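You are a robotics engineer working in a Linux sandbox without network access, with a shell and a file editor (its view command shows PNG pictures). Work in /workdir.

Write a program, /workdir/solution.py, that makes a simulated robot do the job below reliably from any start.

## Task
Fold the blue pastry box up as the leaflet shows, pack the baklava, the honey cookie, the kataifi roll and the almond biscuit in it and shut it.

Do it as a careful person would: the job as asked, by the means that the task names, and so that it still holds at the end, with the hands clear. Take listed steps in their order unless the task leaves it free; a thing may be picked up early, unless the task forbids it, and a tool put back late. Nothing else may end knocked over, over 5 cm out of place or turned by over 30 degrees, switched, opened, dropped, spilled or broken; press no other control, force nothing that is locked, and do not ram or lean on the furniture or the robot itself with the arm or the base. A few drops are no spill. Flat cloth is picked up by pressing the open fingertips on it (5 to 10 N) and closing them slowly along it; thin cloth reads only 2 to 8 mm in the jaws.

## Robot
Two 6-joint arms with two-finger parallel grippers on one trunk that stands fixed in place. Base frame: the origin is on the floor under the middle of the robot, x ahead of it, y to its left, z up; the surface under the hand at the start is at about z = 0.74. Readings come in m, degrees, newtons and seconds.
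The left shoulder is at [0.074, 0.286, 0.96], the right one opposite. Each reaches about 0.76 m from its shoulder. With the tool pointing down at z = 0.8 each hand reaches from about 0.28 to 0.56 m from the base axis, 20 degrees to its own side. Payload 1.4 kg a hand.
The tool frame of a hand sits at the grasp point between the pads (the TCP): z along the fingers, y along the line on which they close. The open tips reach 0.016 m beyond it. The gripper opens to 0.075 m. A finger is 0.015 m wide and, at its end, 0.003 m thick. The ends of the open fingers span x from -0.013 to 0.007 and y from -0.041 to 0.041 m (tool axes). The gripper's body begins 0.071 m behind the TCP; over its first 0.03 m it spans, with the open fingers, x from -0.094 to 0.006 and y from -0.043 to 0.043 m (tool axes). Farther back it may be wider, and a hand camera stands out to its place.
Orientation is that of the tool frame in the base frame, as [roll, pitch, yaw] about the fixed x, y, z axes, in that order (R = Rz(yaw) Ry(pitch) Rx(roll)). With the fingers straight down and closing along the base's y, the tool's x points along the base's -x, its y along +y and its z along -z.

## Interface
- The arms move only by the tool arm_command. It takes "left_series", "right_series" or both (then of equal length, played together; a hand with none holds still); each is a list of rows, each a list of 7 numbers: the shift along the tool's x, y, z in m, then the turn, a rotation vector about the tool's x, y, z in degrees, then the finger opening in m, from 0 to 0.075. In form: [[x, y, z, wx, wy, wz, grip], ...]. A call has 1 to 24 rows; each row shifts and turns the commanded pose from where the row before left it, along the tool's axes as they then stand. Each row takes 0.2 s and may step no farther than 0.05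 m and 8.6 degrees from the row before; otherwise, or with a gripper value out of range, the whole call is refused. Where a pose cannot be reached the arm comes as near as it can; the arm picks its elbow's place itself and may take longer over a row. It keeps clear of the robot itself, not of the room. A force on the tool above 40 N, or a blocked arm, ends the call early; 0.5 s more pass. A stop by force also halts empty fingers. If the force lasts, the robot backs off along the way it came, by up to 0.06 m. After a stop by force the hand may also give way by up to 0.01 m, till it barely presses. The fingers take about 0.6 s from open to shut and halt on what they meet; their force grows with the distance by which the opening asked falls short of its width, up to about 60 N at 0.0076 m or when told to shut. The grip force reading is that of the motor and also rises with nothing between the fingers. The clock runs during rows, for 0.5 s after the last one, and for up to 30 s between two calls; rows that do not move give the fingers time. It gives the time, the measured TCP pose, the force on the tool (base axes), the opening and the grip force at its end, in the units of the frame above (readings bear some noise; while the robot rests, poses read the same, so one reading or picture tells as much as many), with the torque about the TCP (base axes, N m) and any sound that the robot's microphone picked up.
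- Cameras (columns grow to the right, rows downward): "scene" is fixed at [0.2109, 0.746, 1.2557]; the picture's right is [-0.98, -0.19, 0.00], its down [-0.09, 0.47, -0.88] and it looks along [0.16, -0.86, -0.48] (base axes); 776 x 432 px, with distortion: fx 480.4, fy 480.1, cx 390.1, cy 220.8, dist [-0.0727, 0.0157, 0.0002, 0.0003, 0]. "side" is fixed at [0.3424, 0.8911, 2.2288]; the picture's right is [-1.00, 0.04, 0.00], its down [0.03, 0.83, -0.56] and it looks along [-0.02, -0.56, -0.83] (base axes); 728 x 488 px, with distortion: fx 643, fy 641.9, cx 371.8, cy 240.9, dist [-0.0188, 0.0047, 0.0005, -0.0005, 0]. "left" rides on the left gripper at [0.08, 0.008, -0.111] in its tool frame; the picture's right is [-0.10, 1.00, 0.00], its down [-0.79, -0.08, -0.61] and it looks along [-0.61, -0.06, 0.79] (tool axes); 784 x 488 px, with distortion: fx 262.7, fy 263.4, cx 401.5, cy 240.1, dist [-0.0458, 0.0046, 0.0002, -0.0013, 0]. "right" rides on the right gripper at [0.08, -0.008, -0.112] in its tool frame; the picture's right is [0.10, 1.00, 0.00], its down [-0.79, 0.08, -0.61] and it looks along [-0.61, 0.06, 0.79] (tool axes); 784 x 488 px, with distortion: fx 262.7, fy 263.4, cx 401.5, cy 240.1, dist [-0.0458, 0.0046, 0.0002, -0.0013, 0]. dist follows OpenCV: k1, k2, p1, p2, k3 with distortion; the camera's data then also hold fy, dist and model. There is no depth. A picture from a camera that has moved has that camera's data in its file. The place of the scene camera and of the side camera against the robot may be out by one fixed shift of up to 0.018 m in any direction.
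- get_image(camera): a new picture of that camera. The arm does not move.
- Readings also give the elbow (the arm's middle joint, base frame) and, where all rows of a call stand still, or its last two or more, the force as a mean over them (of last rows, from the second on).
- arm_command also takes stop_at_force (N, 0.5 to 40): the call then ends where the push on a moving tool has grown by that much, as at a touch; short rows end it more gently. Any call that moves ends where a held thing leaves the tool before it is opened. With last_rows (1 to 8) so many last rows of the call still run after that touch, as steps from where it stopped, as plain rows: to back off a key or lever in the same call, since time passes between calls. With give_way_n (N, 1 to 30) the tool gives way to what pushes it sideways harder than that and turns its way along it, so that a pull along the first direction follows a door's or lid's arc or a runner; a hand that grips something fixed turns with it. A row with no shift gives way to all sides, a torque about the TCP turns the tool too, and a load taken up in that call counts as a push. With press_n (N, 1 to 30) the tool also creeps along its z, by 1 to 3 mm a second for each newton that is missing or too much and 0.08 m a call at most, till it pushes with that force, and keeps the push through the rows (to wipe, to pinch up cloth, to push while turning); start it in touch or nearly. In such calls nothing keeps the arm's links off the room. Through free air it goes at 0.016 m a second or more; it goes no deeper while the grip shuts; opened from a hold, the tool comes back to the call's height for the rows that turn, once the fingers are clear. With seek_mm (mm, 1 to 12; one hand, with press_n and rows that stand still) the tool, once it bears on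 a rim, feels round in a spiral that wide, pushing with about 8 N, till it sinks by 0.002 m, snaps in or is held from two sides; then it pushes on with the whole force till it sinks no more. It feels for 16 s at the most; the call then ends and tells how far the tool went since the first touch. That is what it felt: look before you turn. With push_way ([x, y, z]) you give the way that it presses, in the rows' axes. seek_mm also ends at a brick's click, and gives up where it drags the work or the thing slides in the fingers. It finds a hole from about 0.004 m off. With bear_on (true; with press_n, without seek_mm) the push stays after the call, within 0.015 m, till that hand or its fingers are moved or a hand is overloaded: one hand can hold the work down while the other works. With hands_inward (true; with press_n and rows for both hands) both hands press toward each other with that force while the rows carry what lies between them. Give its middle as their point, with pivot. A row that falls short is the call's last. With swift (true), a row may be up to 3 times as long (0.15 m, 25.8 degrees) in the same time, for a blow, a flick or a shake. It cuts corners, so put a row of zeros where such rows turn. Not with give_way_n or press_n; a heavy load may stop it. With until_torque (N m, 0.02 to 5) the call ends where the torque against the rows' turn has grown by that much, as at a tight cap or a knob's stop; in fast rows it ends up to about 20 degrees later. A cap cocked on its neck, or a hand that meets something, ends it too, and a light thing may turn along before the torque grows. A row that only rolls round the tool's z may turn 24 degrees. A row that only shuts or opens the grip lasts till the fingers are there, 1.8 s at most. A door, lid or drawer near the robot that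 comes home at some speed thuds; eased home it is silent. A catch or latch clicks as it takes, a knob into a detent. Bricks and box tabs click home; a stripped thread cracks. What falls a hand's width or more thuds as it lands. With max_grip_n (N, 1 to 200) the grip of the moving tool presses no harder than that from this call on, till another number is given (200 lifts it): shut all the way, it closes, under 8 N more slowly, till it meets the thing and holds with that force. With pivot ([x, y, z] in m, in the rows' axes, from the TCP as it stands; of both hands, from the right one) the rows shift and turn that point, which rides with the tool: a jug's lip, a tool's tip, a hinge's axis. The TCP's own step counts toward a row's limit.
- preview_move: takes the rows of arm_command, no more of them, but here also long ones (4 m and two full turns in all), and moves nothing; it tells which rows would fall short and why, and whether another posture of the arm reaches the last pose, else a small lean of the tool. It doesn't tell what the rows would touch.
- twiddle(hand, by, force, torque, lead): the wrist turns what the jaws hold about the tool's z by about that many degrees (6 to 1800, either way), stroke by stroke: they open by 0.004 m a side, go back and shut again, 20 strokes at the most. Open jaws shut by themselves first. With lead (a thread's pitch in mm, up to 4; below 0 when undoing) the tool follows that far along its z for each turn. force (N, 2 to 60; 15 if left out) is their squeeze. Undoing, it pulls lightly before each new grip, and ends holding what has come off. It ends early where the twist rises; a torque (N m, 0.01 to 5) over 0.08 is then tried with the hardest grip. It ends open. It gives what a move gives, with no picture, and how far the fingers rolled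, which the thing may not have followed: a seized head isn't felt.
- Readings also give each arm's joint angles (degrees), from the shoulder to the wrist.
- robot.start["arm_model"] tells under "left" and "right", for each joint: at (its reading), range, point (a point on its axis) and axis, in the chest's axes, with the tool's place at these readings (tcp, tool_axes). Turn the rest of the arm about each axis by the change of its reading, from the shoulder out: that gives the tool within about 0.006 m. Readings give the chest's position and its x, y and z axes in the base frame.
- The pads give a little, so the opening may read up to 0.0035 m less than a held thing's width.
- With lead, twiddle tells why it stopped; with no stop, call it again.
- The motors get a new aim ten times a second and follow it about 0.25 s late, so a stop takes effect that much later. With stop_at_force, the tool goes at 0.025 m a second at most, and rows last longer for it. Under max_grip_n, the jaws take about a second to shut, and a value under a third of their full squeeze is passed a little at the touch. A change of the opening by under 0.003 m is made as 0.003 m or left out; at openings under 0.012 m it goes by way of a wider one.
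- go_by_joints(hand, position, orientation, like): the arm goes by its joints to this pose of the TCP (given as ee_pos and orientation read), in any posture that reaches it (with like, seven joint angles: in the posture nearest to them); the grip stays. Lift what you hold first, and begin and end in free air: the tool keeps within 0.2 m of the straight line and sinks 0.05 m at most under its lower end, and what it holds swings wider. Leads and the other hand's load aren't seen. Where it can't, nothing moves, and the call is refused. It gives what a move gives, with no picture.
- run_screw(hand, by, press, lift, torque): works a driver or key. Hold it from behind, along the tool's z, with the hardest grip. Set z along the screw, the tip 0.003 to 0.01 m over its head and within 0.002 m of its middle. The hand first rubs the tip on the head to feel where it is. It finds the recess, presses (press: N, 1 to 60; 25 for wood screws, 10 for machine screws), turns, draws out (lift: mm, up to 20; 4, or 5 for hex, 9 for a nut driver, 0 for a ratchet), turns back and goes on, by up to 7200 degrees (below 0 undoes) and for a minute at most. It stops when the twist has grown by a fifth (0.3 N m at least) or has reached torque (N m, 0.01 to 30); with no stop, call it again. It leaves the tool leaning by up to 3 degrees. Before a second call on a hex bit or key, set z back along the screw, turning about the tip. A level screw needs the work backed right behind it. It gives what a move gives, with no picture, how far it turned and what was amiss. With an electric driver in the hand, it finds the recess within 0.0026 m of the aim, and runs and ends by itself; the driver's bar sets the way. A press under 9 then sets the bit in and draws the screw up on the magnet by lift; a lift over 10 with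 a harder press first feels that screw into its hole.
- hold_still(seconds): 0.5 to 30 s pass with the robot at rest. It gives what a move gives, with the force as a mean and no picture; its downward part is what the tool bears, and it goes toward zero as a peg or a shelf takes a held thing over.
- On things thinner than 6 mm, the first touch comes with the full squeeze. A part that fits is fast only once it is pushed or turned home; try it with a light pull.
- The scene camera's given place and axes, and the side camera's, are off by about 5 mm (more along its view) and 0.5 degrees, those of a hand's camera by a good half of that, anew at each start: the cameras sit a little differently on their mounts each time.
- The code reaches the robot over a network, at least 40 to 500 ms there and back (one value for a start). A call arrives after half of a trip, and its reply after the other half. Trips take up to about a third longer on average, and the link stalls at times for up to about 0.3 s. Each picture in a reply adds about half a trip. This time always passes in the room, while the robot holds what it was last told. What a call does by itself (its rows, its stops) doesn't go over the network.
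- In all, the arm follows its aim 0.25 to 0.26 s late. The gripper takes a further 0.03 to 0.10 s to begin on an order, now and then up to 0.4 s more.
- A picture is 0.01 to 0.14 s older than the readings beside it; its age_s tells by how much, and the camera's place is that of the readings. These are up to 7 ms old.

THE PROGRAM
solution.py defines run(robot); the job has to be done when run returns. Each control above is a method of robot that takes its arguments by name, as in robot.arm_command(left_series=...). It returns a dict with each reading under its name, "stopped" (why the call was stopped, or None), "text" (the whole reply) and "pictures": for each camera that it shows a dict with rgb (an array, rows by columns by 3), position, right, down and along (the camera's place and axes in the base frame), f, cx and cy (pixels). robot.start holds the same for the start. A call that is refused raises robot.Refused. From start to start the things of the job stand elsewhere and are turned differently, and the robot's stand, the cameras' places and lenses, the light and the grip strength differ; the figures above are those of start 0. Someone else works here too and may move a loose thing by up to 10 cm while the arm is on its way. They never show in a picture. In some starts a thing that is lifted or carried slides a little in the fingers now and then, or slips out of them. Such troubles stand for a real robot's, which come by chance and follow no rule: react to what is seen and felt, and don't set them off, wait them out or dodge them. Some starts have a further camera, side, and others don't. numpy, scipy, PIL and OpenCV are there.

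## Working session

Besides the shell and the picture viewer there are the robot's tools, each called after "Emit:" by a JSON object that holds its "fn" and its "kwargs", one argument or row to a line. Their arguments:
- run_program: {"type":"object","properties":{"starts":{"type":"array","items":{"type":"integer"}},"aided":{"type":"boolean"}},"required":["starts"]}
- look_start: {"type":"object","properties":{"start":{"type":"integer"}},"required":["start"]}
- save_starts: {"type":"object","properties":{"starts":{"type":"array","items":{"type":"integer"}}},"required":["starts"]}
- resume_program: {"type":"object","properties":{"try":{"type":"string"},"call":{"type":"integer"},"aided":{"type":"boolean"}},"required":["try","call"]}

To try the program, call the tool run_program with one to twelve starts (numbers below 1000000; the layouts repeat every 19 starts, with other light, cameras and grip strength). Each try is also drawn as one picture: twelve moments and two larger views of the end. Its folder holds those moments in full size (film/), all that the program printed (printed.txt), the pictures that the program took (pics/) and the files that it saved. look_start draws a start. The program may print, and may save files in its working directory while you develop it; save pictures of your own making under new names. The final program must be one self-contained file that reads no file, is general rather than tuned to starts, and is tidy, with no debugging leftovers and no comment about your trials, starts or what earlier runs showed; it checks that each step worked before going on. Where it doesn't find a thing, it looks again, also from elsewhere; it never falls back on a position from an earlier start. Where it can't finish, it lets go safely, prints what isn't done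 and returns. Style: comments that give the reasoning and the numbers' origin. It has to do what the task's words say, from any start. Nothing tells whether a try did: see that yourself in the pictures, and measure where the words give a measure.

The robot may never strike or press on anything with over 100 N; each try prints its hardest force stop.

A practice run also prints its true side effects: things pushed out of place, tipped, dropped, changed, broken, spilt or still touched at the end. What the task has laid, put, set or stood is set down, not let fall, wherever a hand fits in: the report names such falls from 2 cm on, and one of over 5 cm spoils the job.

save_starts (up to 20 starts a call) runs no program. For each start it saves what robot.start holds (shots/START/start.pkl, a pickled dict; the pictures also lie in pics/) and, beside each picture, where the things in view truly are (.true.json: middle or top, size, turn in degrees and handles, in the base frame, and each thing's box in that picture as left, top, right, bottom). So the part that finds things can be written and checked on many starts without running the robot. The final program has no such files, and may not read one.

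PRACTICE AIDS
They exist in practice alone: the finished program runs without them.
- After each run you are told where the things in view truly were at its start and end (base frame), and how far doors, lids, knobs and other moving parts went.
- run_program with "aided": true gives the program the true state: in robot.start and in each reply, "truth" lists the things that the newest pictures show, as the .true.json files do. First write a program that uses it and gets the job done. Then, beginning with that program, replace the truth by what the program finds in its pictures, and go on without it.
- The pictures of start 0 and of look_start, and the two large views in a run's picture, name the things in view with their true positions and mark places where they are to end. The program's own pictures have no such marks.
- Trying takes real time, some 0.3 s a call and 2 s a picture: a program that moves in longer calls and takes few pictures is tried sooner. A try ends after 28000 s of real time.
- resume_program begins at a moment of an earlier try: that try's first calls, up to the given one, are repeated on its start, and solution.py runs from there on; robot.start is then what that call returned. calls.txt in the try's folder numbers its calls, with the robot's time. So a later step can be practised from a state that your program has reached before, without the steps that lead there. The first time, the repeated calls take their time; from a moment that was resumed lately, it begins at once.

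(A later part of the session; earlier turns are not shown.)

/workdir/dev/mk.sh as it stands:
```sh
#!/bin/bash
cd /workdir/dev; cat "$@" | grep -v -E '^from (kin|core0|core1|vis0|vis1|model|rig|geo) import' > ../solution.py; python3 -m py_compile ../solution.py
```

```bash
cd /workdir && ls && ls src dev && wc -l src/* && cat src/mk.sh && cat src/p1_arms.py
```

```text
__pycache__
dev
pics
runs
shots
solution.py
src
start0
util_view.py
v
dev:
base0.py
base1.py
cal.pkl
cal0.py
cal1.py
carve.py
carve2.py
chain.py
core0.py
core1.py
core2.py
dry.py
dry2.py
e1.py
e10.py
e11.py
e12.py
e13.py
e14.py
e15.py
e16.py
e17.py
e18.py
e19.py
e2.py
e20.py
e21.py
e22.py
e23.py
e24.py
e25.py
e3.py
e4.py
e5.py
e6.py
e7.py
e8.py
e9.py
feas.py
fit0.py
fit1.py
fr1.py
geo.py
k0.py
kin.py
lag0.py
mean.npy
mk.sh
mk2.sh
mkcal.py
o1.py
o2.py
opt.py
par18.pkl
pics.py
prim.py
pv.py
r3.py
reach.py
rec.pkl
run18.py
run2.py
sheet.py
top.py
top2.py
vis0.py
zoom.py

src:
dbg.py
mk.sh
p1_arms.py
p2_carton.py
p3_survey.py
t0.py
x1.py
   34 src/dbg.py
    2 src/mk.sh
  335 src/p1_arms.py
  268 src/p2_carton.py
  105 src/p3_survey.py
   18 src/t0.py
   25 src/x1.py
  787 total
#!/bin/bash
cd /workdir/src; cat p[0-9]_*.py "$@" > ../solution.py; python3 -m py_compile ../solution.py
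"""Fold the blue pastry box, pack the four pastries in it and shut it.

The arms are soft and their readings are degrees off, so the program first
calibrates both against the flat blank, whose outline is known. From then on
it keeps a jointed model of the carton, fits it to the hand cameras' pictures
after every fold, and repeats a fold that did not take.

Lengths are in m, forces in N and angles in degrees unless a name says rad.
Places on the carton are (u, v, z) from the middle of its floor: u to the right
end, v towards the lid, z up. Moves are written for the right hand and end;
the left hand's are their mirror image.
"""
import re

import cv2
import numpy as np
from scipy import ndimage
from scipy.spatial.transform import Rotation


class Trouble(Exception):
    """A step did not go as planned."""


# ---------------------------------------------------------------- geometry

U, V, Z = np.eye(3)
DOWN = np.diag([-1.0, 1.0, -1.0])       # fingers down, closing along the base's y


def exp(vector):
    return cv2.Rodrigues(np.asarray(vector, float))[0]


def log(matrix):
    return Rotation.from_matrix(matrix).as_rotvec()


def rot(axis, degrees):
    return exp(np.radians(degrees) * axis)


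def cos_sin(degrees):
    return np.cos(np.radians(degrees)), np.sin(np.radians(degrees))


def skew(a):
    return np.array([[0, -a[2], a[1]], [a[2], 0, -a[0]], [-a[1], a[0], 0]])


def wrap(degrees, period=360):
    return (degrees + period / 2) % period - period / 2


def steps(start, end, size):
    """Even steps of at most that size, without the start and with the end."""
    return np.linspace(start, end, max(1, int(abs(end - start) / size + 0.999)) + 1)[1:]


def tool(yaw=0, pitch=0, roll=0):
    """A hand's attitude in the base frame. At yaw 0 its camera is on the robot's
    side; pitch leans it towards its camera and roll towards one finger."""
    return rot(Z, yaw) @ rot(V, -pitch) @ rot(U, roll) @ DOWN


def lean(yaw=0, pitch=0, roll=0):
    """As tool(), in the carton's frame: yaw 0 closes along u, yaw 90 along v."""
    return rot(Z, 90) @ tool(yaw, pitch, roll)


def face(yaw, roll, pitch):
    """As lean(), but the fingers' flat faces stay parallel to a level crease."""
    return lean(yaw, 0, roll) @ rot(V, -pitch)


# -------------------------------------------------------------------- arms

JOINTS = [0, 1, 3, 4, 5, 6]             # the readings' third joint never moves
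LINK_WEIGHTS = 9.81 * np.array([1.24, 0.85, 0.46, 0.35, 0.55])

# How this type of arm gives way, from shoulder to wrist, measured against the
# hand cameras: the motors' stiffness (N m/rad), the bending behind the encoders
# (rad/N m), the gears' play (rad) and the lag by friction (rad).
STIFFNESS = np.array([80, 80, 80, 10, 10, 10.0])
BENDING = np.array([0, 0.002, 0.0015, 0.012, 0.013, 0.01])
PLAY = np.array([0.003, 0.0005, 0.0005, 0.001, 0.001, 0.001])
LAG = np.radians([0.22, 0.7, 0.45, 0.45, 0.38, 0.36])

# The expected size of what calibration finds: joint offsets, the shoulder's
# shift and turn, the camera's shift and turn, further bending, further play.
ARM_SPREAD = np.r_[0.03, 0.04, 0.04, 0.06, 0.05, 0.04, [0.012] * 6, [0.003] * 3,
                   [0.005] * 3, [0.001] * 3, [0.004] * 3, [0.002] * 6]

PAD = (-0.002, 0, 0.007)                # the middle of the fingers' grip, tool axes


def reading_pose(reply, name):
    turn = Rotation.from_euler('xyz', reply[name + '_orientation'], degrees=True)
    return np.array(reply[name + '_ee_pos']), turn.as_matrix()


def camera_axes(picture):
    a, _, b = np.linalg.svd(np.array([picture[k] for k in ('right', 'down', 'along')]).T)
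    return a @ b


class Arm:
    """One arm's kinematics, as read and as calibrated, and what it was last told."""

    def __init__(self, start, side):
        self.side, self.name = side, 'right' if side > 0 else 'left'
        model, chest = start['arm_model'][self.name], np.array(start['chest axes'])
        self.q0 = np.radians(model['at'])[JOINTS]
        self.limits = np.radians(model['range'])[JOINTS]
        self.points = np.array(model['point'])[JOINTS] @ chest + start['chest position']
        axes = np.array(model['axis'])[JOINTS] @ chest
        self.axes = axes / np.linalg.norm(axes, axis=1)[:, None]
        a, _, b = np.linalg.svd((np.array(model['tool_axes']) @ chest).T)
        self.tcp0 = np.array(model['tcp']) @ chest + start['chest position'], a @ b
        p, R = reading_pose(start, self.name)
        picture = start['pictures'][self.name]
        self.mount = R.T @ (picture['position'] - p), R.T @ camera_axes(picture)
        self.errors = np.zeros(len(ARM_SPREAD))
        self.q, self.heading = None, np.zeros(6)
        self.read(start)
        self.restart(start)

    def chain(self, q):
        """The TCP's pose by the readings, and a point and axis of each joint."""
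        R, t, points, axes = np.eye(3), np.zeros(3), [], []
        for point, axis, angle in zip(self.points, self.axes, q - self.q0):
            points.append(R @ point + t)
            axes.append(R @ axis)
            R = R @ exp(axis * angle)
            t = points[-1] - R @ point
        return R @ self.tcp0[0] + t, R @ self.tcp0[1], np.array(points), np.array(axes)

    def jacobian(self, q, at=None):
        p, _, points, axes = self.chain(q)
        return np.vstack([np.cross(axes, (p if at is None else at) - points).T, axes.T])

    def weight_torques(self, q):
        p, R, P, axes = self.chain(q)
        middles = np.vstack([(P[1:4] + P[2:5]) / 2, P[5], p + R @ [-0.04, 0, -0.1]])
        torques = np.zeros(6)
        for j in range(1, 6):
            moment = LINK_WEIGHTS[j - 1:] @ (middles[j - 1:] - P[j])
            torques[j] = axes[j, 1] * moment[0] - axes[j, 0] * moment[1]
        return torques

    def true_pose(self, q, heading):
        """Where the TCP really is at these readings; heading tells on which side
        of its play each joint lies."""
        e = self.errors
        bent = (BENDING + e[18:24]) * self.weight_torques(q) - (PLAY + e[24:]) * heading
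        p, R = self.chain(q + e[:6] + bent)[:2]
        turn = exp(e[9:12])
        return self.points[0] + e[6:9] + turn @ (p - self.points[0]), turn @ R

    def camera(self, q, heading):
        p, R = self.true_pose(q, heading)
        return (p + R @ (self.mount[0] + self.errors[12:15]),
                R @ exp(self.errors[15:18]) @ self.mount[1])

    def camera_slopes(self, q, heading):
        """How the camera's pose changes with each of the calibrated errors."""
        t, R = self.camera(q, heading)[0], self.true_pose(q, heading)[1]
        J = self.jacobian(q + self.errors[:6], t)
        shoulder = np.eye(6)
        shoulder[:3, 3:] = -skew(t - self.points[0])
        return np.hstack([J, shoulder, np.kron(np.eye(2), R), J * self.weight_torques(q), -J * heading])

    def solve(self, p, R, q):
        """The readings near q that truly give this pose, and the degrees left to
        the nearest joint limit (negative if the pose is out of reach)."""
        for _ in range(30):
            now, turn = self.true_pose(q, self.heading)
            miss = np.r_[p - now, 0.2 * log(R @ turn.T)]
            if np.linalg.norm(miss) < 1e-4:
                return q, np.degrees(min((q - self.limits[:, 0]).min(), (self.limits[:, 1] - q).min()))
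            J = self.jacobian(q) * np.r_[1, 1, 1, 0.2, 0.2, 0.2][:, None]
            step = np.linalg.solve(J.T @ J + 1e-5 * np.eye(6), J.T @ miss)
            q = q + step * min(1, 0.4 / abs(step).max())
        return q, -90

    def read(self, reply):
        """The angles come in tenths of a degree; the finer TCP reading refines them."""
        q = np.radians(reply[self.name + '_joint angles'])[JOINTS]
        J, miss = self.jacobian(q)[:3], reply[self.name + '_ee_pos'] - self.chain(q)[0]
        q = q + np.linalg.solve(J.T @ J + np.eye(6) / 36, J.T @ miss)
        if self.q is not None:
            self.heading = np.clip(self.heading + (q - self.q) / 0.004, -1, 1)
        self.q, self.width = q, reply[self.name + '_gripper_width']
        self.squeeze = reply[self.name + '_gripper_force']
        self.force = np.array(reply[self.name + '_contact_force'])

    def restart(self, reply):
        """Go on from the measured pose, as the robot itself does after a stop."""
        self.told, self.aim, self.lead = reading_pose(reply, self.name), self.q, np.zeros(6)
        self.way = Way(self, *self.true_pose(self.q, self.heading),
                       np.clip(self.width, 0, 0.075), spot=(0, 0, 0))

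    def order(self, way, q):
        """The pose to ask for: beyond the aim by the joints' lag, and by as much as
        the arm gives way under the force that it is to exert."""
        self.lead = np.clip(self.lead + 8 * (q - self.aim), -LAG, LAG)
        self.aim, self.way = q, way
        torques = self.jacobian(q).T @ np.r_[way.force, np.cross(way.turn @ way.offset(), way.force)]
        return self.chain(q + self.lead + torques * (1 / STIFFNESS + BENDING))[:2]

    def miss(self):
        """From where the hand should be to where it is."""
        p, R = self.true_pose(self.q, self.heading)
        return p + R @ self.way.offset() - self.way.point


class Way:
    """A waypoint: a spot of the hand is at a point and pushes there with a force.

    The spot is on the inner face of finger -1 or +1, or midway between them (0);
    unless given, it is at the fingers' lowest corner. The way there takes at
    least so many rows."""

    def __init__(self, arm, point, turn, gap, finger=0, force=(0, 0, 0), spot=None, rows=1):
        self.arm, self.turn, self.gap, self.finger = arm, turn, gap, finger
        self.point, self.force = np.array(point, float), np.array(force, float)
        self.spot, self.rows = spot, rows

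    def but(self, **changes):
        return Way(**{**vars(self), **changes})

    def offset(self):
        spot = self.spot
        if spot is None:        # the tip is 9 mm wide, with corners of 2 mm radius
            down = -self.turn[2] * [1, 0, 1]
            down /= np.linalg.norm(down)
            spot = [0.0015 + np.clip(0.02 * down[0], -0.003, 0.003), 0, 0.014] + 0.002 * down
        return spot + self.finger * self.gap / 2 * V

    def tcp(self):
        return self.point - self.turn @ self.offset()

    def after(self, last):
        """The rows that lead here: at most 45 mm, 8 degrees and 4 N each."""
        start = last.tcp() + last.turn @ last.but(finger=self.finger, spot=self.spot).offset()
        turn, shift, push = log(self.turn @ last.turn.T), self.point - start, self.force - last.force
        sizes = [np.linalg.norm(a) / b for a, b in (
            (shift, 0.045), (self.tcp() - last.tcp(), 0.045), (turn, np.radians(8)), (push, 4))]
        count = max(self.rows, int(max(sizes) + 0.9999))
        return [self.but(point=start + shift * t, turn=exp(turn * t) @ last.turn, rows=1,
                         gap=last.gap + (self.gap - last.gap) * t, force=last.force + push * t)
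                for t in np.arange(1, count + 1) / count]


def trace(arm, ways):
    """The rows through these waypoints, their joint angles, and the least margin."""
    rows, angles, q, least = [], [], arm.aim, 180
    for way in ways:
        for row in way.after(rows[-1] if rows else arm.way):
            q, margin = arm.solve(row.tcp(), row.turn, q)
            if margin < 0:
                return rows, angles, margin
            rows.append(row)
            angles.append(q)
            least = min(least, margin)
    return rows, angles, least


class Rig:
    """Moves both arms along waypoints and takes pictures."""

    def __init__(self, robot):
        self.robot, self.clicks, self.grip_limit = robot, 0, {}
        self.arms = {side: Arm(robot.start, side) for side in (1, -1)}

    def take(self, reply):
        self.reply = reply
        for arm in self.arms.values():
            arm.read(reply)
        self.clicks += ''.join(re.findall('heard:.*', reply['text'])).count('click')

    def wait(self, seconds):
        self.take(self.robot.hold_still(seconds=seconds))

    def move(self, *ways, **options):
        """Each hand goes through its own of these waypoints, both at the same time."""
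        paths = {}
        for arm in self.arms.values():
            own = [way for way in ways if way.arm is arm]
            if own:
                rows, angles, margin = trace(arm, own)
                if margin < 1.2:        # the robot itself keeps 1 degree off its limits
                    raise Trouble('the %s arm cannot reach' % arm.name)
                paths[arm] = list(zip(rows, angles))
        count, done = max(map(len, paths.values())), 0
        while done < count:
            done += self.play(paths, done, count, options)

    def play(self, paths, first, count, options):
        """Sends one call's worth of the paths and tells how many waypoints it did."""
        series, index = {arm: [] for arm in paths}, []
        for i in range(first, count):
            if len(index) > 18:         # leaves room to split the next row up
                break
            shifts = {}
            for arm, path in paths.items():
                (p0, R0), gap = arm.told, arm.way.gap
                p, R = arm.told = arm.order(*path[min(i, len(path) - 1)])
                shifts[arm] = R0.T @ (p - p0), log(R0.T @ R), gap
            parts = 1 + int(max(max(np.linalg.norm(shift) / 0.049, np.linalg.norm(turn) / np.radians(8.5))
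                                for shift, turn, _ in shifts.values()))
            for j in range(parts):
                index.append(i)
                for arm, (shift, turn, gap) in shifts.items():
                    gap = np.clip(gap + (arm.way.gap - gap) * (j + 1) / parts, 0, 0.075)
                    series[arm].append(np.r_[exp(-turn * j / parts) @ shift / parts,
                                             np.degrees(turn) / parts, gap].tolist())
        self.take(self.robot.arm_command(**{arm.name + '_series': rows for arm, rows in series.items()},
                                         **options))
        if self.reply['stopped']:
            return self.resume(paths, index) - first
        if 'out of reach' in self.reply['text']:
            raise Trouble('an arm fell short')
        return index[-1] + 1 - first

    def resume(self, paths, index):
        """After a stop both hands are slack. If it only came because a flap slid out
        of the fingers, both take up their aims again and the move goes on."""
        for arm in self.arms.values():
            paths.setdefault(arm, [(arm.way, arm.aim)])
            arm.restart(self.reply)
        row = re.search(r'stopped in row (\d+).*left the tool', self.reply['text'])
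        if not row:
            raise Trouble('a move was stopped')
        return index[int(row.group(1)) - 1]
```

```bash
cd /workdir && cat src/p2_carton.py src/p3_survey.py
```

```text
# ------------------------------------------------------------------ carton

HALF_CARD = 0.0008                      # the board is 1.6 mm thick


def end_panel(name, side):
    return '%s %s' % ('right' if side > 0 else 'left', name)


def list_panels():
    """For each panel its parent, a point and the direction of its crease, and its
    outline in the flat blank, as measured in rectified pictures of it."""
    def whole(half):
        return half + [(-u, v) for u, v in half[::-1]]

    panels = {
        'floor': (None, (0, 0), U, whole([(0.1005, -0.0535), (0.1005, 0.0535)])),
        'front': ('floor', (0, -0.0535), -U, whole([(0.0983, -0.0535), (0.0983, -0.1031)])),
        'back': ('floor', (0, 0.0535), U, whole([(0.0983, 0.0535), (0.0983, 0.1034)])),
        'lid': ('back', (0, 0.1034), U, whole([(0.0925, 0.1034), (0.0925, 0.2079)])),
        'tuck': ('lid', (0, 0.2079), U, whole([(0.088, 0.2079), (0.0876, 0.2348), (0.082, 0.2458),
                                               (0.0709, 0.2522)]))}
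    ear = [(0.0983, 0.0555), (0.1473, 0.058), (0.1473, 0.086), (0.1223, 0.1002), (0.0983, 0.1016)]
    ends = {
        'outer': ('floor', [(0.1005, -0.0535), (0.1508, -0.0535), (0.1508, 0.0535), (0.1005, 0.0535)]),
        'top': ('outer', [(0.1508, -0.052), (0.1556, -0.052), (0.1556, 0.052), (0.1508, 0.052)]),
        'inner': ('top', [(0.1556, -0.0513), (0.2041, -0.048), (0.2041, 0.048), (0.1556, 0.0513)]),
        'front ear': ('front', [(u, -v) for u, v in ear]),
        'back ear': ('back', ear),
        'wing': ('lid', [(0.0925, 0.1055), (0.1008, 0.1073), (0.1115, 0.1148), (0.1212, 0.1268),
                         (0.1339, 0.1509), (0.1337, 0.1888), (0.0925, 0.2034)])}
    for side in (1, -1):
        for name, (parent, outline) in ends.items():
            panels[end_panel(name, side)] = (parent if parent in panels else end_panel(parent, side),
                                             (side * outline[0][0], 0), -side * V,
                                             [(side * u, v) for u, v in outline])
    return panels


PANELS = list_panels()
NAMES = list(PANELS)
OUTLINES = [np.c_[outline, np.zeros(len(outline))] for *_, outline in PANELS.values()]


def edge_samples():
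    """Points every 5 mm along all panels' edges, the edges' directions and panels."""
    points, along, owner = [], [], []
    for i, outline in enumerate(OUTLINES):
        for a, b in zip(outline, np.roll(outline, -1, 0)):
            length = np.linalg.norm(b - a)
            count = int(length / 0.005)
            for t in (np.arange(count) + 0.5) / max(count, 1):
                points.append(a + (b - a) * t)
                along.append((b - a) / length)
                owner.append(i)
    return np.array(points), np.array(along), np.array(owner)


def carried_by():
    """Row i marks the creases that move panel i."""
    moved = np.eye(len(NAMES), dtype=bool)
    for i, (parent, *_) in enumerate(PANELS.values()):
        if parent:
            moved[i] |= moved[NAMES.index(parent)]
    return moved


EDGE_POINTS, EDGE_ALONG, EDGE_OWNER = edge_samples()
CARRIED = carried_by()


class Carton:
    """The carton's place on the table and the angle of each crease."""

    def __init__(self, place, yaw, angles=None):
        self.place, self.yaw = np.array(place, float), yaw
        self.angles = dict(angles or dict.fromkeys(NAMES, 0.0))

    def copy(self):
        return Carton(self.place, self.yaw, self.angles)

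    @property
    def axes(self):
        """Yaw 0 has the lid pointing away from the robot."""
        return rot(Z, self.yaw - 90)

    def frames(self):
        """The shift and turn that take each panel from the flat blank to its place."""
        frames = {None: (self.place + HALF_CARD * Z, self.axes)}
        for name, (parent, (u, v), axis, _) in PANELS.items():
            (p, R), hinge = frames[parent], np.array([u, v, 0])
            turned = R @ rot(axis, self.angles[name])
            frames[name] = p + (R - turned) @ hinge, turned
        return [frames[name] for name in NAMES]

    def corners(self):
        return [p + outline @ R.T for (p, R), outline in zip(self.frames(), OUTLINES)]


# ---------------------------------------------------------------- pictures

class View:
    """A hand camera's picture, freed of distortion and sorted by colour."""

    def __init__(self, robot, arm):
        picture = robot.get_image(camera=arm.name)['pictures'][arm.name]
        self.arm, self.q, self.heading = arm, arm.q, arm.heading
        self.lens = np.array([[picture['f'], 0, picture['cx']], [0, picture['fy'], picture['cy']], [0, 0, 1]])
        self.rgb = cv2.undistort(picture['rgb'], self.lens, np.array(picture['dist'], float))
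        self.locate()

    def locate(self):
        self.place, self.axes = self.arm.camera(self.q, self.heading)

    def project(self, points):
        inside = (points - self.place) @ self.axes
        return inside[..., :2] / np.maximum(inside[..., 2:], 0.01) @ self.lens[:2, :2] + self.lens[:2, 2]

    def colours(self):
        """Per pixel: how blue it is (the card reads about +0.2, wood -0.3 and grey
        things -0.1), its brightness against the wood's, and red less blue."""
        rgb = cv2.GaussianBlur(self.rgb.astype(np.float32), (0, 0), 0.7)
        total, warmth = rgb.sum(2), rgb[..., 0] - rgb[..., 2]
        blue = -warmth / (total + 30)
        wood = total[blue < -0.18]
        return np.dstack([blue, total / (np.median(wood) if wood.size > 1000 else 300), warmth])


def is_card(colours):
    return colours[..., 0] > 0.03


def is_background(colours):
    """Wood, or anything light; the hands are dark grey and may hide the card."""
    return (colours[..., 0] < -0.17) | ((colours[..., 0] < 0) & (colours[..., 1] > 0.6))


def sample(image, pixels):
    pixels = pixels.astype(np.float32)
    return cv2.remap(image, pixels[..., 0], pixels[..., 1], cv2.INTER_LINEAR)


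def silhouette(carton, view, shrink=1):
    mask = np.zeros(view.rgb[::shrink, ::shrink].shape[:2], np.uint8)
    for corners in carton.corners():
        pixels = np.clip(view.project(corners) / shrink, -4000, 4000)
        cv2.fillConvexPoly(mask, np.round(pixels * 8).astype(np.int32), 1, shift=3)
    return mask


class Fit:
    """Fits the carton's outline to the border between blue and background.

    The unknowns are the carton's x, y and yaw, its crease angles, and each
    camera's own error; each has a prior of the given spread."""

    def __init__(self, carton, views, shift, yaw, angles, camera=(0.0007, 0.15)):
        self.carton, self.views = carton.copy(), views
        self.colours = [view.colours() for view in views]
        self.evidence = [(is_card(c) * 1.0 - is_background(c))[::4, ::4] for c in self.colours]
        self.spread = np.r_[shift, shift, np.radians(yaw), np.radians([angles[n] for n in NAMES[1:]]),
                            np.tile(np.repeat([camera[0], np.radians(camera[1])], 3), len(views))]
        self.moved = np.zeros(len(self.spread))

    def apply(self, step):
        self.moved = self.moved + step
        self.carton.place[:2] += step[:2]
        self.carton.yaw += np.degrees(step[2])
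        for name, change in zip(NAMES[1:], step[3:]):
            self.carton.angles[name] += np.degrees(change)
        for view, change in zip(self.views, step[len(NAMES) + 2:].reshape(-1, 6)):
            view.place, view.axes = view.place + change[:3], exp(change[3:]) @ view.axes

    def overlap(self):
        """Blue pixels less background pixels within the outline, at quarter size."""
        return sum(float((silhouette(self.carton, view, 4) * evidence).sum())
                   for view, evidence in zip(self.views, self.evidence))

    def scan(self, unknown, changes):
        """Tries these changes of one unknown and keeps the one that overlaps best."""
        unit, scores = np.eye(len(self.spread))[unknown], []
        for change in changes:
            self.apply(unit * change)
            scores.append(self.overlap() - 8 * min(abs(self.moved[unknown] / self.spread[unknown]), 3))
            self.apply(-unit * change)
        self.apply(unit * changes[np.argmax(scores)])

    def outline(self, index):
        """The outline's points in a view, their outward normals, and how far they
        move along these with each unknown."""
        view, frames = self.views[index], self.carton.frames()
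        shifts, turns = (np.array(part)[EDGE_OWNER] for part in zip(*frames))
        points = shifts + np.einsum('nij,nj->ni', turns, EDGE_POINTS)
        # Cut edges show the brown flutes, so the blue ends with the near face.
        normal = turns[:, :, 2]
        points += HALF_CARD * normal * np.sign(((view.place - points) * normal).sum(1))[:, None]
        pixels = view.project(points)
        along = view.project(points + 1e-3 * np.einsum('nij,nj->ni', turns, EDGE_ALONG)) - pixels
        out = along[:, ::-1] * [1, -1] / (np.linalg.norm(along, axis=1)[:, None] + 1e-9)
        mask = silhouette(self.carton, view).astype(np.float32)
        cover = sample(mask, pixels[:, None] + out[:, None] * np.array([[-7], [-3], [3], [7]]))
        out *= np.where(cover[:, 2] > cover[:, 1], -1, 1)[:, None]
        inside = (points - view.place) @ view.axes
        keep = ((abs(cover[:, 1] - cover[:, 2]) > 0.9) & (abs(cover[:, 0] - cover[:, 3]) > 0.9)
                & (inside[:, 2] > 0.03) & (abs(pixels / mask.shape[::-1] - 0.5) < 0.485).all(1))
        points, pixels, out, inside = points[keep], pixels[keep], out[keep], inside[keep]
        scaled = out @ view.lens[:2, :2] / inside[:, 2:]
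        pull = np.c_[scaled, -(scaled * inside[:, :2]).sum(1) / inside[:, 2]] @ view.axes.T
        slopes = np.zeros((len(points), len(self.spread)))
        slopes[:, :2] = pull[:, :2]
        slopes[:, 2] = np.cross(points - self.carton.place, pull)[:, 2]
        for i, ((p, R), (_, (u, v), axis, _)) in enumerate(zip(frames, PANELS.values())):
            if i:
                moment = np.cross(points - p - R @ [u, v, 0], pull) @ (R @ axis)
                slopes[:, i + 2] = moment * CARRIED[EDGE_OWNER[keep], i]
        first = len(NAMES) + 2 + 6 * index
        slopes[:, first:first + 6] = -np.c_[pull, np.cross(points - view.place, pull)]
        return pixels, out, slopes

    def borders(self, index, pixels, out, reach):
        """How far out from each point the nearest true border lies (NaN if none)."""
        offsets = np.arange(-int(reach.max()) - 3, int(reach.max()) + 3.1, 0.5)
        line = sample(self.colours[index], pixels[:, None] + out[:, None] * offsets[:, None])
        distance = abs(offsets[6:-6]) / reach[:, None]
        rise = (line[:, 7:-5, 2] - line[:, 5:-7, 2]) * (1 - 0.4 * distance)
        rise *= is_card(line[:, :-12]) & is_background(line[:, 12:]) & (distance <= 1)
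        best = rise.argmax(1)
        ramp = line[np.arange(len(best))[:, None], best[:, None] + np.arange(13), 2]
        low, high = ramp[:, :2].mean(1)[:, None], ramp[:, -2:].mean(1)[:, None]
        found = offsets[best] - 0.25 + 0.5 * np.clip((high - ramp) / np.maximum(high - low, 1), 0, 1).sum(1)
        return np.where(rise.max(1) > 4, found, np.nan)

    def refine(self, shares=(1, 0.7, 0.45, 0.3, 0.15, 0.07, 0, 0)):
        """Each round searches a smaller share of the prior's range (3 to 45 pixels)."""
        prior = np.diag(self.spread ** -2.0)
        for share in shares:
            rows = [np.zeros((0, len(self.spread) + 2))]
            for index in range(len(self.views)):
                pixels, out, slopes = self.outline(index)
                if len(pixels):
                    reach = np.clip(2.5 * share * np.linalg.norm(slopes * self.spread, axis=1), 3, 45)
                    rows.append(np.c_[self.borders(index, pixels, out, reach), reach, slopes])
            rows = np.vstack(rows)
            rows = rows[np.isfinite(rows[:, 0])]
            found, scale, slopes = rows[:, 0], rows[:, 1] / 4, rows[:, 2:]
            step = np.zeros(len(self.spread))
            for _ in range(4):          # neighbours share their errors: count four as one
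                weights = 0.25 / (scale ** 2 + (found - slopes @ step) ** 2)
                self.information = slopes.T @ (slopes * weights[:, None])
                step = np.linalg.solve(self.information + prior, slopes.T @ (weights * found) - prior @ self.moved)
            self.apply(step)
        self.matches = int((abs(found - slopes @ step) < 1.2).sum())
        self.doubt = np.sqrt(np.diag(np.linalg.inv(self.information + prior)))
        return self

    def misfit(self):
        """The share of the outline's area that is plainly background, or that is
        blue just outside it."""
        wrong = area = 0
        for view, evidence in zip(self.views, self.evidence):
            mask = silhouette(self.carton, view, 4)
            core, rim, ring = (f(mask, np.ones((n, n))) > 0 for f, n in
                               ((cv2.erode, 3), (cv2.dilate, 3), (cv2.dilate, 9)))
            wrong += (core & (evidence < 0)).sum() + (ring & ~rim & (evidence > 0)).sum()
            area += (core & (evidence != 0)).sum()
        return (wrong + 1) / (area + 1)


# ------------------------------------------------- calibration and the table

CELL = 0.005                            # of the table's map
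GRID = np.stack(np.meshgrid(np.arange(0, 0.9, CELL), np.arange(-0.7, 0.7, CELL), indexing='ij'), -1)


def on_table(view, image, height):
    """An image's values at the map's cells, and which cells the view covers."""
    points = np.dstack([GRID, np.full(GRID.shape[:2], height)])
    pixels = view.project(points)
    covered = (abs(pixels / image.shape[1::-1] - 0.5) < 0.49).all(2) & ((points - view.place) @ view.axes[:, 2] > 0.03)
    return sample(image, pixels), covered


def paint(polygons, origin, shape):
    """A map of this shape with the polygons filled in."""
    mask = np.zeros(shape, np.uint8)
    for corners in polygons:
        cells = (corners[:, :2] - origin)[:, ::-1] / CELL
        cv2.fillConvexPoly(mask, np.round(cells * 8).astype(np.int32), 1, shift=3)
    return mask


def find_blank(views, height):
    """Slides and turns the blank's outline over the blue seen on the table."""
    votes = np.zeros(GRID.shape[:2], np.float32)
    for view in views:
        colours, covered = on_table(view, view.colours(), height)
        votes += covered * (is_card(colours) * 1.0 - is_background(colours))
    best, half = (0, None), 54
    for yaw in range(-180, 180, 5):
        shape = paint(Carton((0, 0, 0), yaw).corners(), -half * CELL, (2 * half + 1,) * 2)
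        scores = cv2.matchTemplate(np.pad(np.clip(votes / 2, -1, 1), half), shape.astype(np.float32), cv2.TM_CCORR)
        cell = np.unravel_index(scores.argmax(), scores.shape)
        if scores.max() / shape.sum() > max(best[0], 0.35):
            best = scores.max() / shape.sum(), Carton([*GRID[cell], height], yaw)
    return best[1]


class Calibration:
    """Finds both arms' errors from pictures of the flat blank.

    Each picture gives its camera's pose against the blank. The errors, the
    table's height and the blank's places are then solved for together."""

    def __init__(self, arms):
        self.arms, self.height = arms, 0.74
        self.cartons, self.sights = [], []

    def add(self, carton, views, camera):
        """Takes in views of the blank at one place; camera is how far off (m and
        degrees) they may be so far. Returns the views that did not fit."""
        if carton not in self.cartons:
            self.cartons.append(carton)
        failed = []
        for view in views:
            view.locate()
            fit = Fit(carton, [view], 0.4 * camera[0], 0.4 * camera[1], dict.fromkeys(NAMES, 0.2), camera)
            for unknown, size in 2 * list(enumerate([camera[0], camera[0], np.radians(camera[1])])):
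                fit.scan(unknown, np.linspace(-2, 2, 13) * size)
            fit.moved[:] = 0
            fit.refine()
            if fit.matches < 70 or fit.misfit() > 0.04:
                failed.append(view)
                continue
            # The model of the arm leaves about 0.4 mm and 0.12 degrees unexplained.
            noise = np.linalg.inv(fit.information[-6:, -6:] + np.eye(6)) + np.diag(np.repeat([4e-4, 2e-3], 3) ** 2)
            self.sights.append((view, carton, fit.carton.axes.T @ (view.place - fit.carton.place),
                                fit.carton.axes.T @ view.axes, np.linalg.inv(np.linalg.cholesky(noise))))
        self.solve()
        return failed

    def solve(self):
        count = len(ARM_SPREAD)
        prior = np.r_[ARM_SPREAD, ARM_SPREAD, 0.01, np.ones(3 * len(self.cartons))] ** -2.0
        for patience in (1e4, 300, 40, 15, 15):
            now = np.r_[self.arms[1].errors, self.arms[-1].errors, self.height - 0.74, np.zeros(3 * len(self.cartons))]
            matrix, vector = np.diag(prior), -prior * now
            for view, carton, place, axes, whiten in self.sights:
                view.locate()
                miss = whiten @ np.r_[carton.place + carton.axes @ place - view.place,
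                                      log(carton.axes @ axes @ view.axes.T)]
                slopes = np.zeros((6, len(prior)))
                first, own = count * (view.arm.side < 0), 2 * count + 1 + 3 * self.cartons.index(carton)
                slopes[:, first:first + count] = view.arm.camera_slopes(view.q, view.heading)
                slopes[:3, [own, own + 1, 2 * count]] = -np.eye(3)
                slopes[:, own + 2] = -np.r_[np.cross(Z, carton.axes @ place), Z]
                slopes, weight = whiten @ slopes, 1 / (1 + miss @ miss / patience)
                matrix, vector = matrix + weight * slopes.T @ slopes, vector + weight * slopes.T @ miss
            step = np.linalg.solve(matrix, vector)
            self.arms[1].errors += step[:count]
            self.arms[-1].errors += step[count:2 * count]
            self.height += step[2 * count]
            for carton, (x, y, yaw) in zip(self.cartons, step[2 * count + 1:].reshape(-1, 3)):
                carton.place = np.r_[carton.place[:2] + [x, y], self.height]
                carton.yaw += np.degrees(yaw)
        for view, *_ in self.sights:
            view.locate()
        for arm in self.arms.values():
            arm.way = Way(arm, *arm.true_pose(arm.aim, arm.heading), arm.way.gap, spot=(0, 0, 0))

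    def count(self, arm):
        return sum(view.arm is arm for view, *_ in self.sights)
```

```bash
cd /workdir && cat src/dbg.py src/x1.py && cat dev/chain.py
```

```text
# ======================================================= development only
import pickle, time, traceback, os, glob
np.set_printoptions(precision=4, suppress=True, linewidth=200)
LOG = open('log.txt', 'w')
def say(*a): print(*a, file=LOG, flush=True)
class Spy:
    """records every reply (pictures stay in pics/) and keeps the newest truth"""
    def __init__(s, robot, n=0):
        s.r, s.start, s.n, s.rec, s.truth, s.Refused = robot, robot.start, n, [], {}, getattr(robot, 'Refused', Exception)
        s.note('start', robot.start); s.clock = 0
    def note(s, name, r):
        s.fresh = set()
        for t in r.get('truth') or []: s.truth[t['name']] = t; s.fresh.add(t['name'])
        s.clock = r.get('clock', getattr(s, 'clock', 0))
        s.rec.append((name, {k: ({c: {a: b for a, b in p.items() if a != 'rgb'} for c, p in v.items()} if k == 'pictures' else v) for k, v in r.items()}))
    def __getattr__(s, name):
        if name.startswith('__'): raise AttributeError(name)
        def call(**k):
            r = getattr(s.r, name)(**k); s.n += 1; s.note(name, r); return r
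        return call
    def save(s): pickle.dump(s.rec, open('rec.pkl', 'wb'))
def true_carton(spy):
    t = spy.truth.get('blue pastry box')
    if not t: return None
    a = np.radians(t['yaw']); num = den = 0; ang = dict.fromkeys(NAMES, 0.0)
    for n, x in spy.truth.items():
        if 'now' in x and n.startswith('blue pastry box '):
            k = n[16:]; ang[k.replace('lid wing', 'wing').replace('wall top', 'top').replace(' wall', '').replace(' flap', '')] = x['now']
            r0 = {'left outer wall': (-0.1005, 0), 'right outer wall': (0.1005, 0), 'front wall': (0, -0.0535), 'back wall': (0, 0.0535)}.get(k)
            if r0 and n in spy.fresh:
                r0 = rot(Z, t['yaw'])[:2, :2] @ r0; e = np.array(x['pivot'][:2]) - t['centre'][:2] - r0; num += r0[0] * e[1] - r0[1] * e[0]; den += r0 @ r0
    return Carton([*t['centre'][:2], 0.74], wrap(np.degrees(a + num / (den + 0.01)) + 90), ang)
OVER=[((0.33,0.14,0.97),(0,0,0)),((0.36,0.14,0.93),(60,12,0)),((0.42,0.20,0.94),(25,25,-20)),((0.42,0.34,0.93),(0,12,0)),((0.34,0.22,0.95),(-35,0,10))]
NEAR=[((0.33,0.12,0.85),lean(45,10,0)),((0.40,0.13,0.81),lean(0,5,5)),((0.39,0.14,0.81),lean(0,25,25)),((0.43,0.11,0.83),lean(0,40,0)),((0.41,0.12,0.83),lean(20,10,-20)),((0.39,0.10,0.82),lean(90,35,0)),((0.42,0.10,0.85),face(90,-35,35)),((0.43,0.11,0.87),face(90,15,35))]
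def base_way(arm,p,R,g=0.075,y0=0):
    M=np.diag([1.,arm.side,1]); return Way(arm,np.array([p[0],y0-arm.side*p[1],p[2]]),M@R@M,g)
def run(robot):
    spy=Spy(robot); rig=Rig(spy); A=list(rig.arms.values())
    try:
        views=[]; t0=time.process_time()
        for p,ypr in OVER:
            rig.move(*[base_way(a,p,tool(*ypr)) for a in A]); views+=[View(spy,a) for a in A]
        near=[]
        for p,R in NEAR:
            rig.move(*[base_way(a,p,rot(Z,-90)@R) for a in A]); near+=[View(spy,a) for a in A]
        cal=Calibration(rig.arms); c=find_blank(views,0.74); T=true_carton(spy); say('found',c.place,c.yaw,'true',T.place,T.yaw,time.process_time()-t0)
        f=cal.add(c,views,(0.02,4)); say('over',len(f),c.place,c.yaw,time.process_time()-t0)
        f=cal.add(c,f+near,(0.006,1.2)); say('near',len(f),c.place,c.yaw,time.process_time()-t0)
        rig.move(*[base_way(a,(0.38,0.2,0.9),tool(20,25,0)) for a in A])
        for i,names in enumerate((('almond biscuit','baklava'),('kataifi roll','honey cookie'))):
            ws=[]
            for a,n in zip(A,names):
                t=spy.truth[n]; yaw=wrap(t['yaw']-a.side*20,180)+a.side*20
                ws.append(Way(a,[*t['centre'][:2],0.83],tool(yaw,38,0),0.06,spot=PAD) if i else Way(a,[t['centre'][0]+0.04,t['centre'][1],0.89],tool(0,38,0),0.075))
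            rig.move(*ws); [View(spy,a) for a in A]
    except Exception: say(traceback.format_exc())
    finally: spy.save()
def body(d):
    P=getattr(d,'phase',lambda n:None)
    P('back'); back_wall_0(d); back_wall_1(d); back_wall_1(d,24,76,40); back_wall_1(d,35,88,44)
    d.move(1,[ear_way(d,1,1,44,45,3,0.03,a=0.075,b=0.03,sg=0)],tag='leave')
    P('front'); seesaw(d); front_over(d)
    d.move(1,[d.here(1,(0,-0.01,0.03)),d.way(1,(0.11,-0.09,0.08),(90,28,0),0.02,-1)],tag='away')
    P('fear'); front_ear(d,1); P('bear'); back_ear(d,1)
    P('swap'); swap(d,1); P('fearL'); front_ear(d,-1); back_ear(d,-1,32,0); nudge(d,-1)
    P('raise'); d.move(-1,[d.way(-1,(0.11,-0.04,0.10),(45,30,0),0.04),d.way(-1,(0.0983,0.0,0.09),(0,38,0),0.045)]+straddle(d,-1),tag='straddle')
    d.move(1,unhold(d,1,0.08)+[d.way(1,(0.13,0.0,0.11),(45,15,0),0.04),d.way(1,(0.11,0.04,0.11),(0,5,0),0.04)],tag='swap')
    E=raise_back(d,1,31,78,0); d.move(1,[E(th) for th in steps(78,41,8)]+[E(41,0.03,3)],tag='ease'); raise_back(d,1,41,91,0,top=0)
    d.move(1,[d.here(1,g=0.03,n=2),d.here(1,(0,-0.03,0.05),g=0.03),d.way(1,(0.15,-0.01,0.09),(0,25,5),0.04,-1)],tag='leave')
    P('end'); end_curl(d,1); end_shut(d,1); d.move(1,end_hold(d,1),tag='hold'); d.move(-1,leave_clamp(d,-1),tag='leave'); end_curl(d,-1); end_shut(d,-1)
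    P('wing'); d.move(-1,[d.here(-1,g=0.025,n=3),d.here(-1,(0,-0.01,0.065),g=0.025),d.way(-1,(0.15,0.0,0.11),(45,40,0),0.04)],tag='leave')
    wing_turn(d,-1); wing_pinch(d,-1); d.move(-1,[d.way(-1,(0.12,-0.055,0.10),(90,40,0),0.03)]+front_hold(d,-1),tag='hold')
    d.move(1,[d.here(1),d.here(1,(0.015,-0.015,0.07)),d.way(1,(0.16,0.0,0.11),(30,35,0),0.04)],tag='leave'); wing_turn(d,1); wing_pinch(d,1)
    P('tuck'); d.move(1,[d.way(1,(0.12,0.03,0.21),(90,35,-5),0.05)],tag='up'); tuck_turn(d,1)
    P('lid'); d.move(-1,[d.here(-1),d.here(-1,(0,0,0.08)),d.way(-1,(0.15,-0.04,0.11),(45,35,0),0.05)]+rim_hold(d,-1),tag='rim'); shut_lid(d,1)
```

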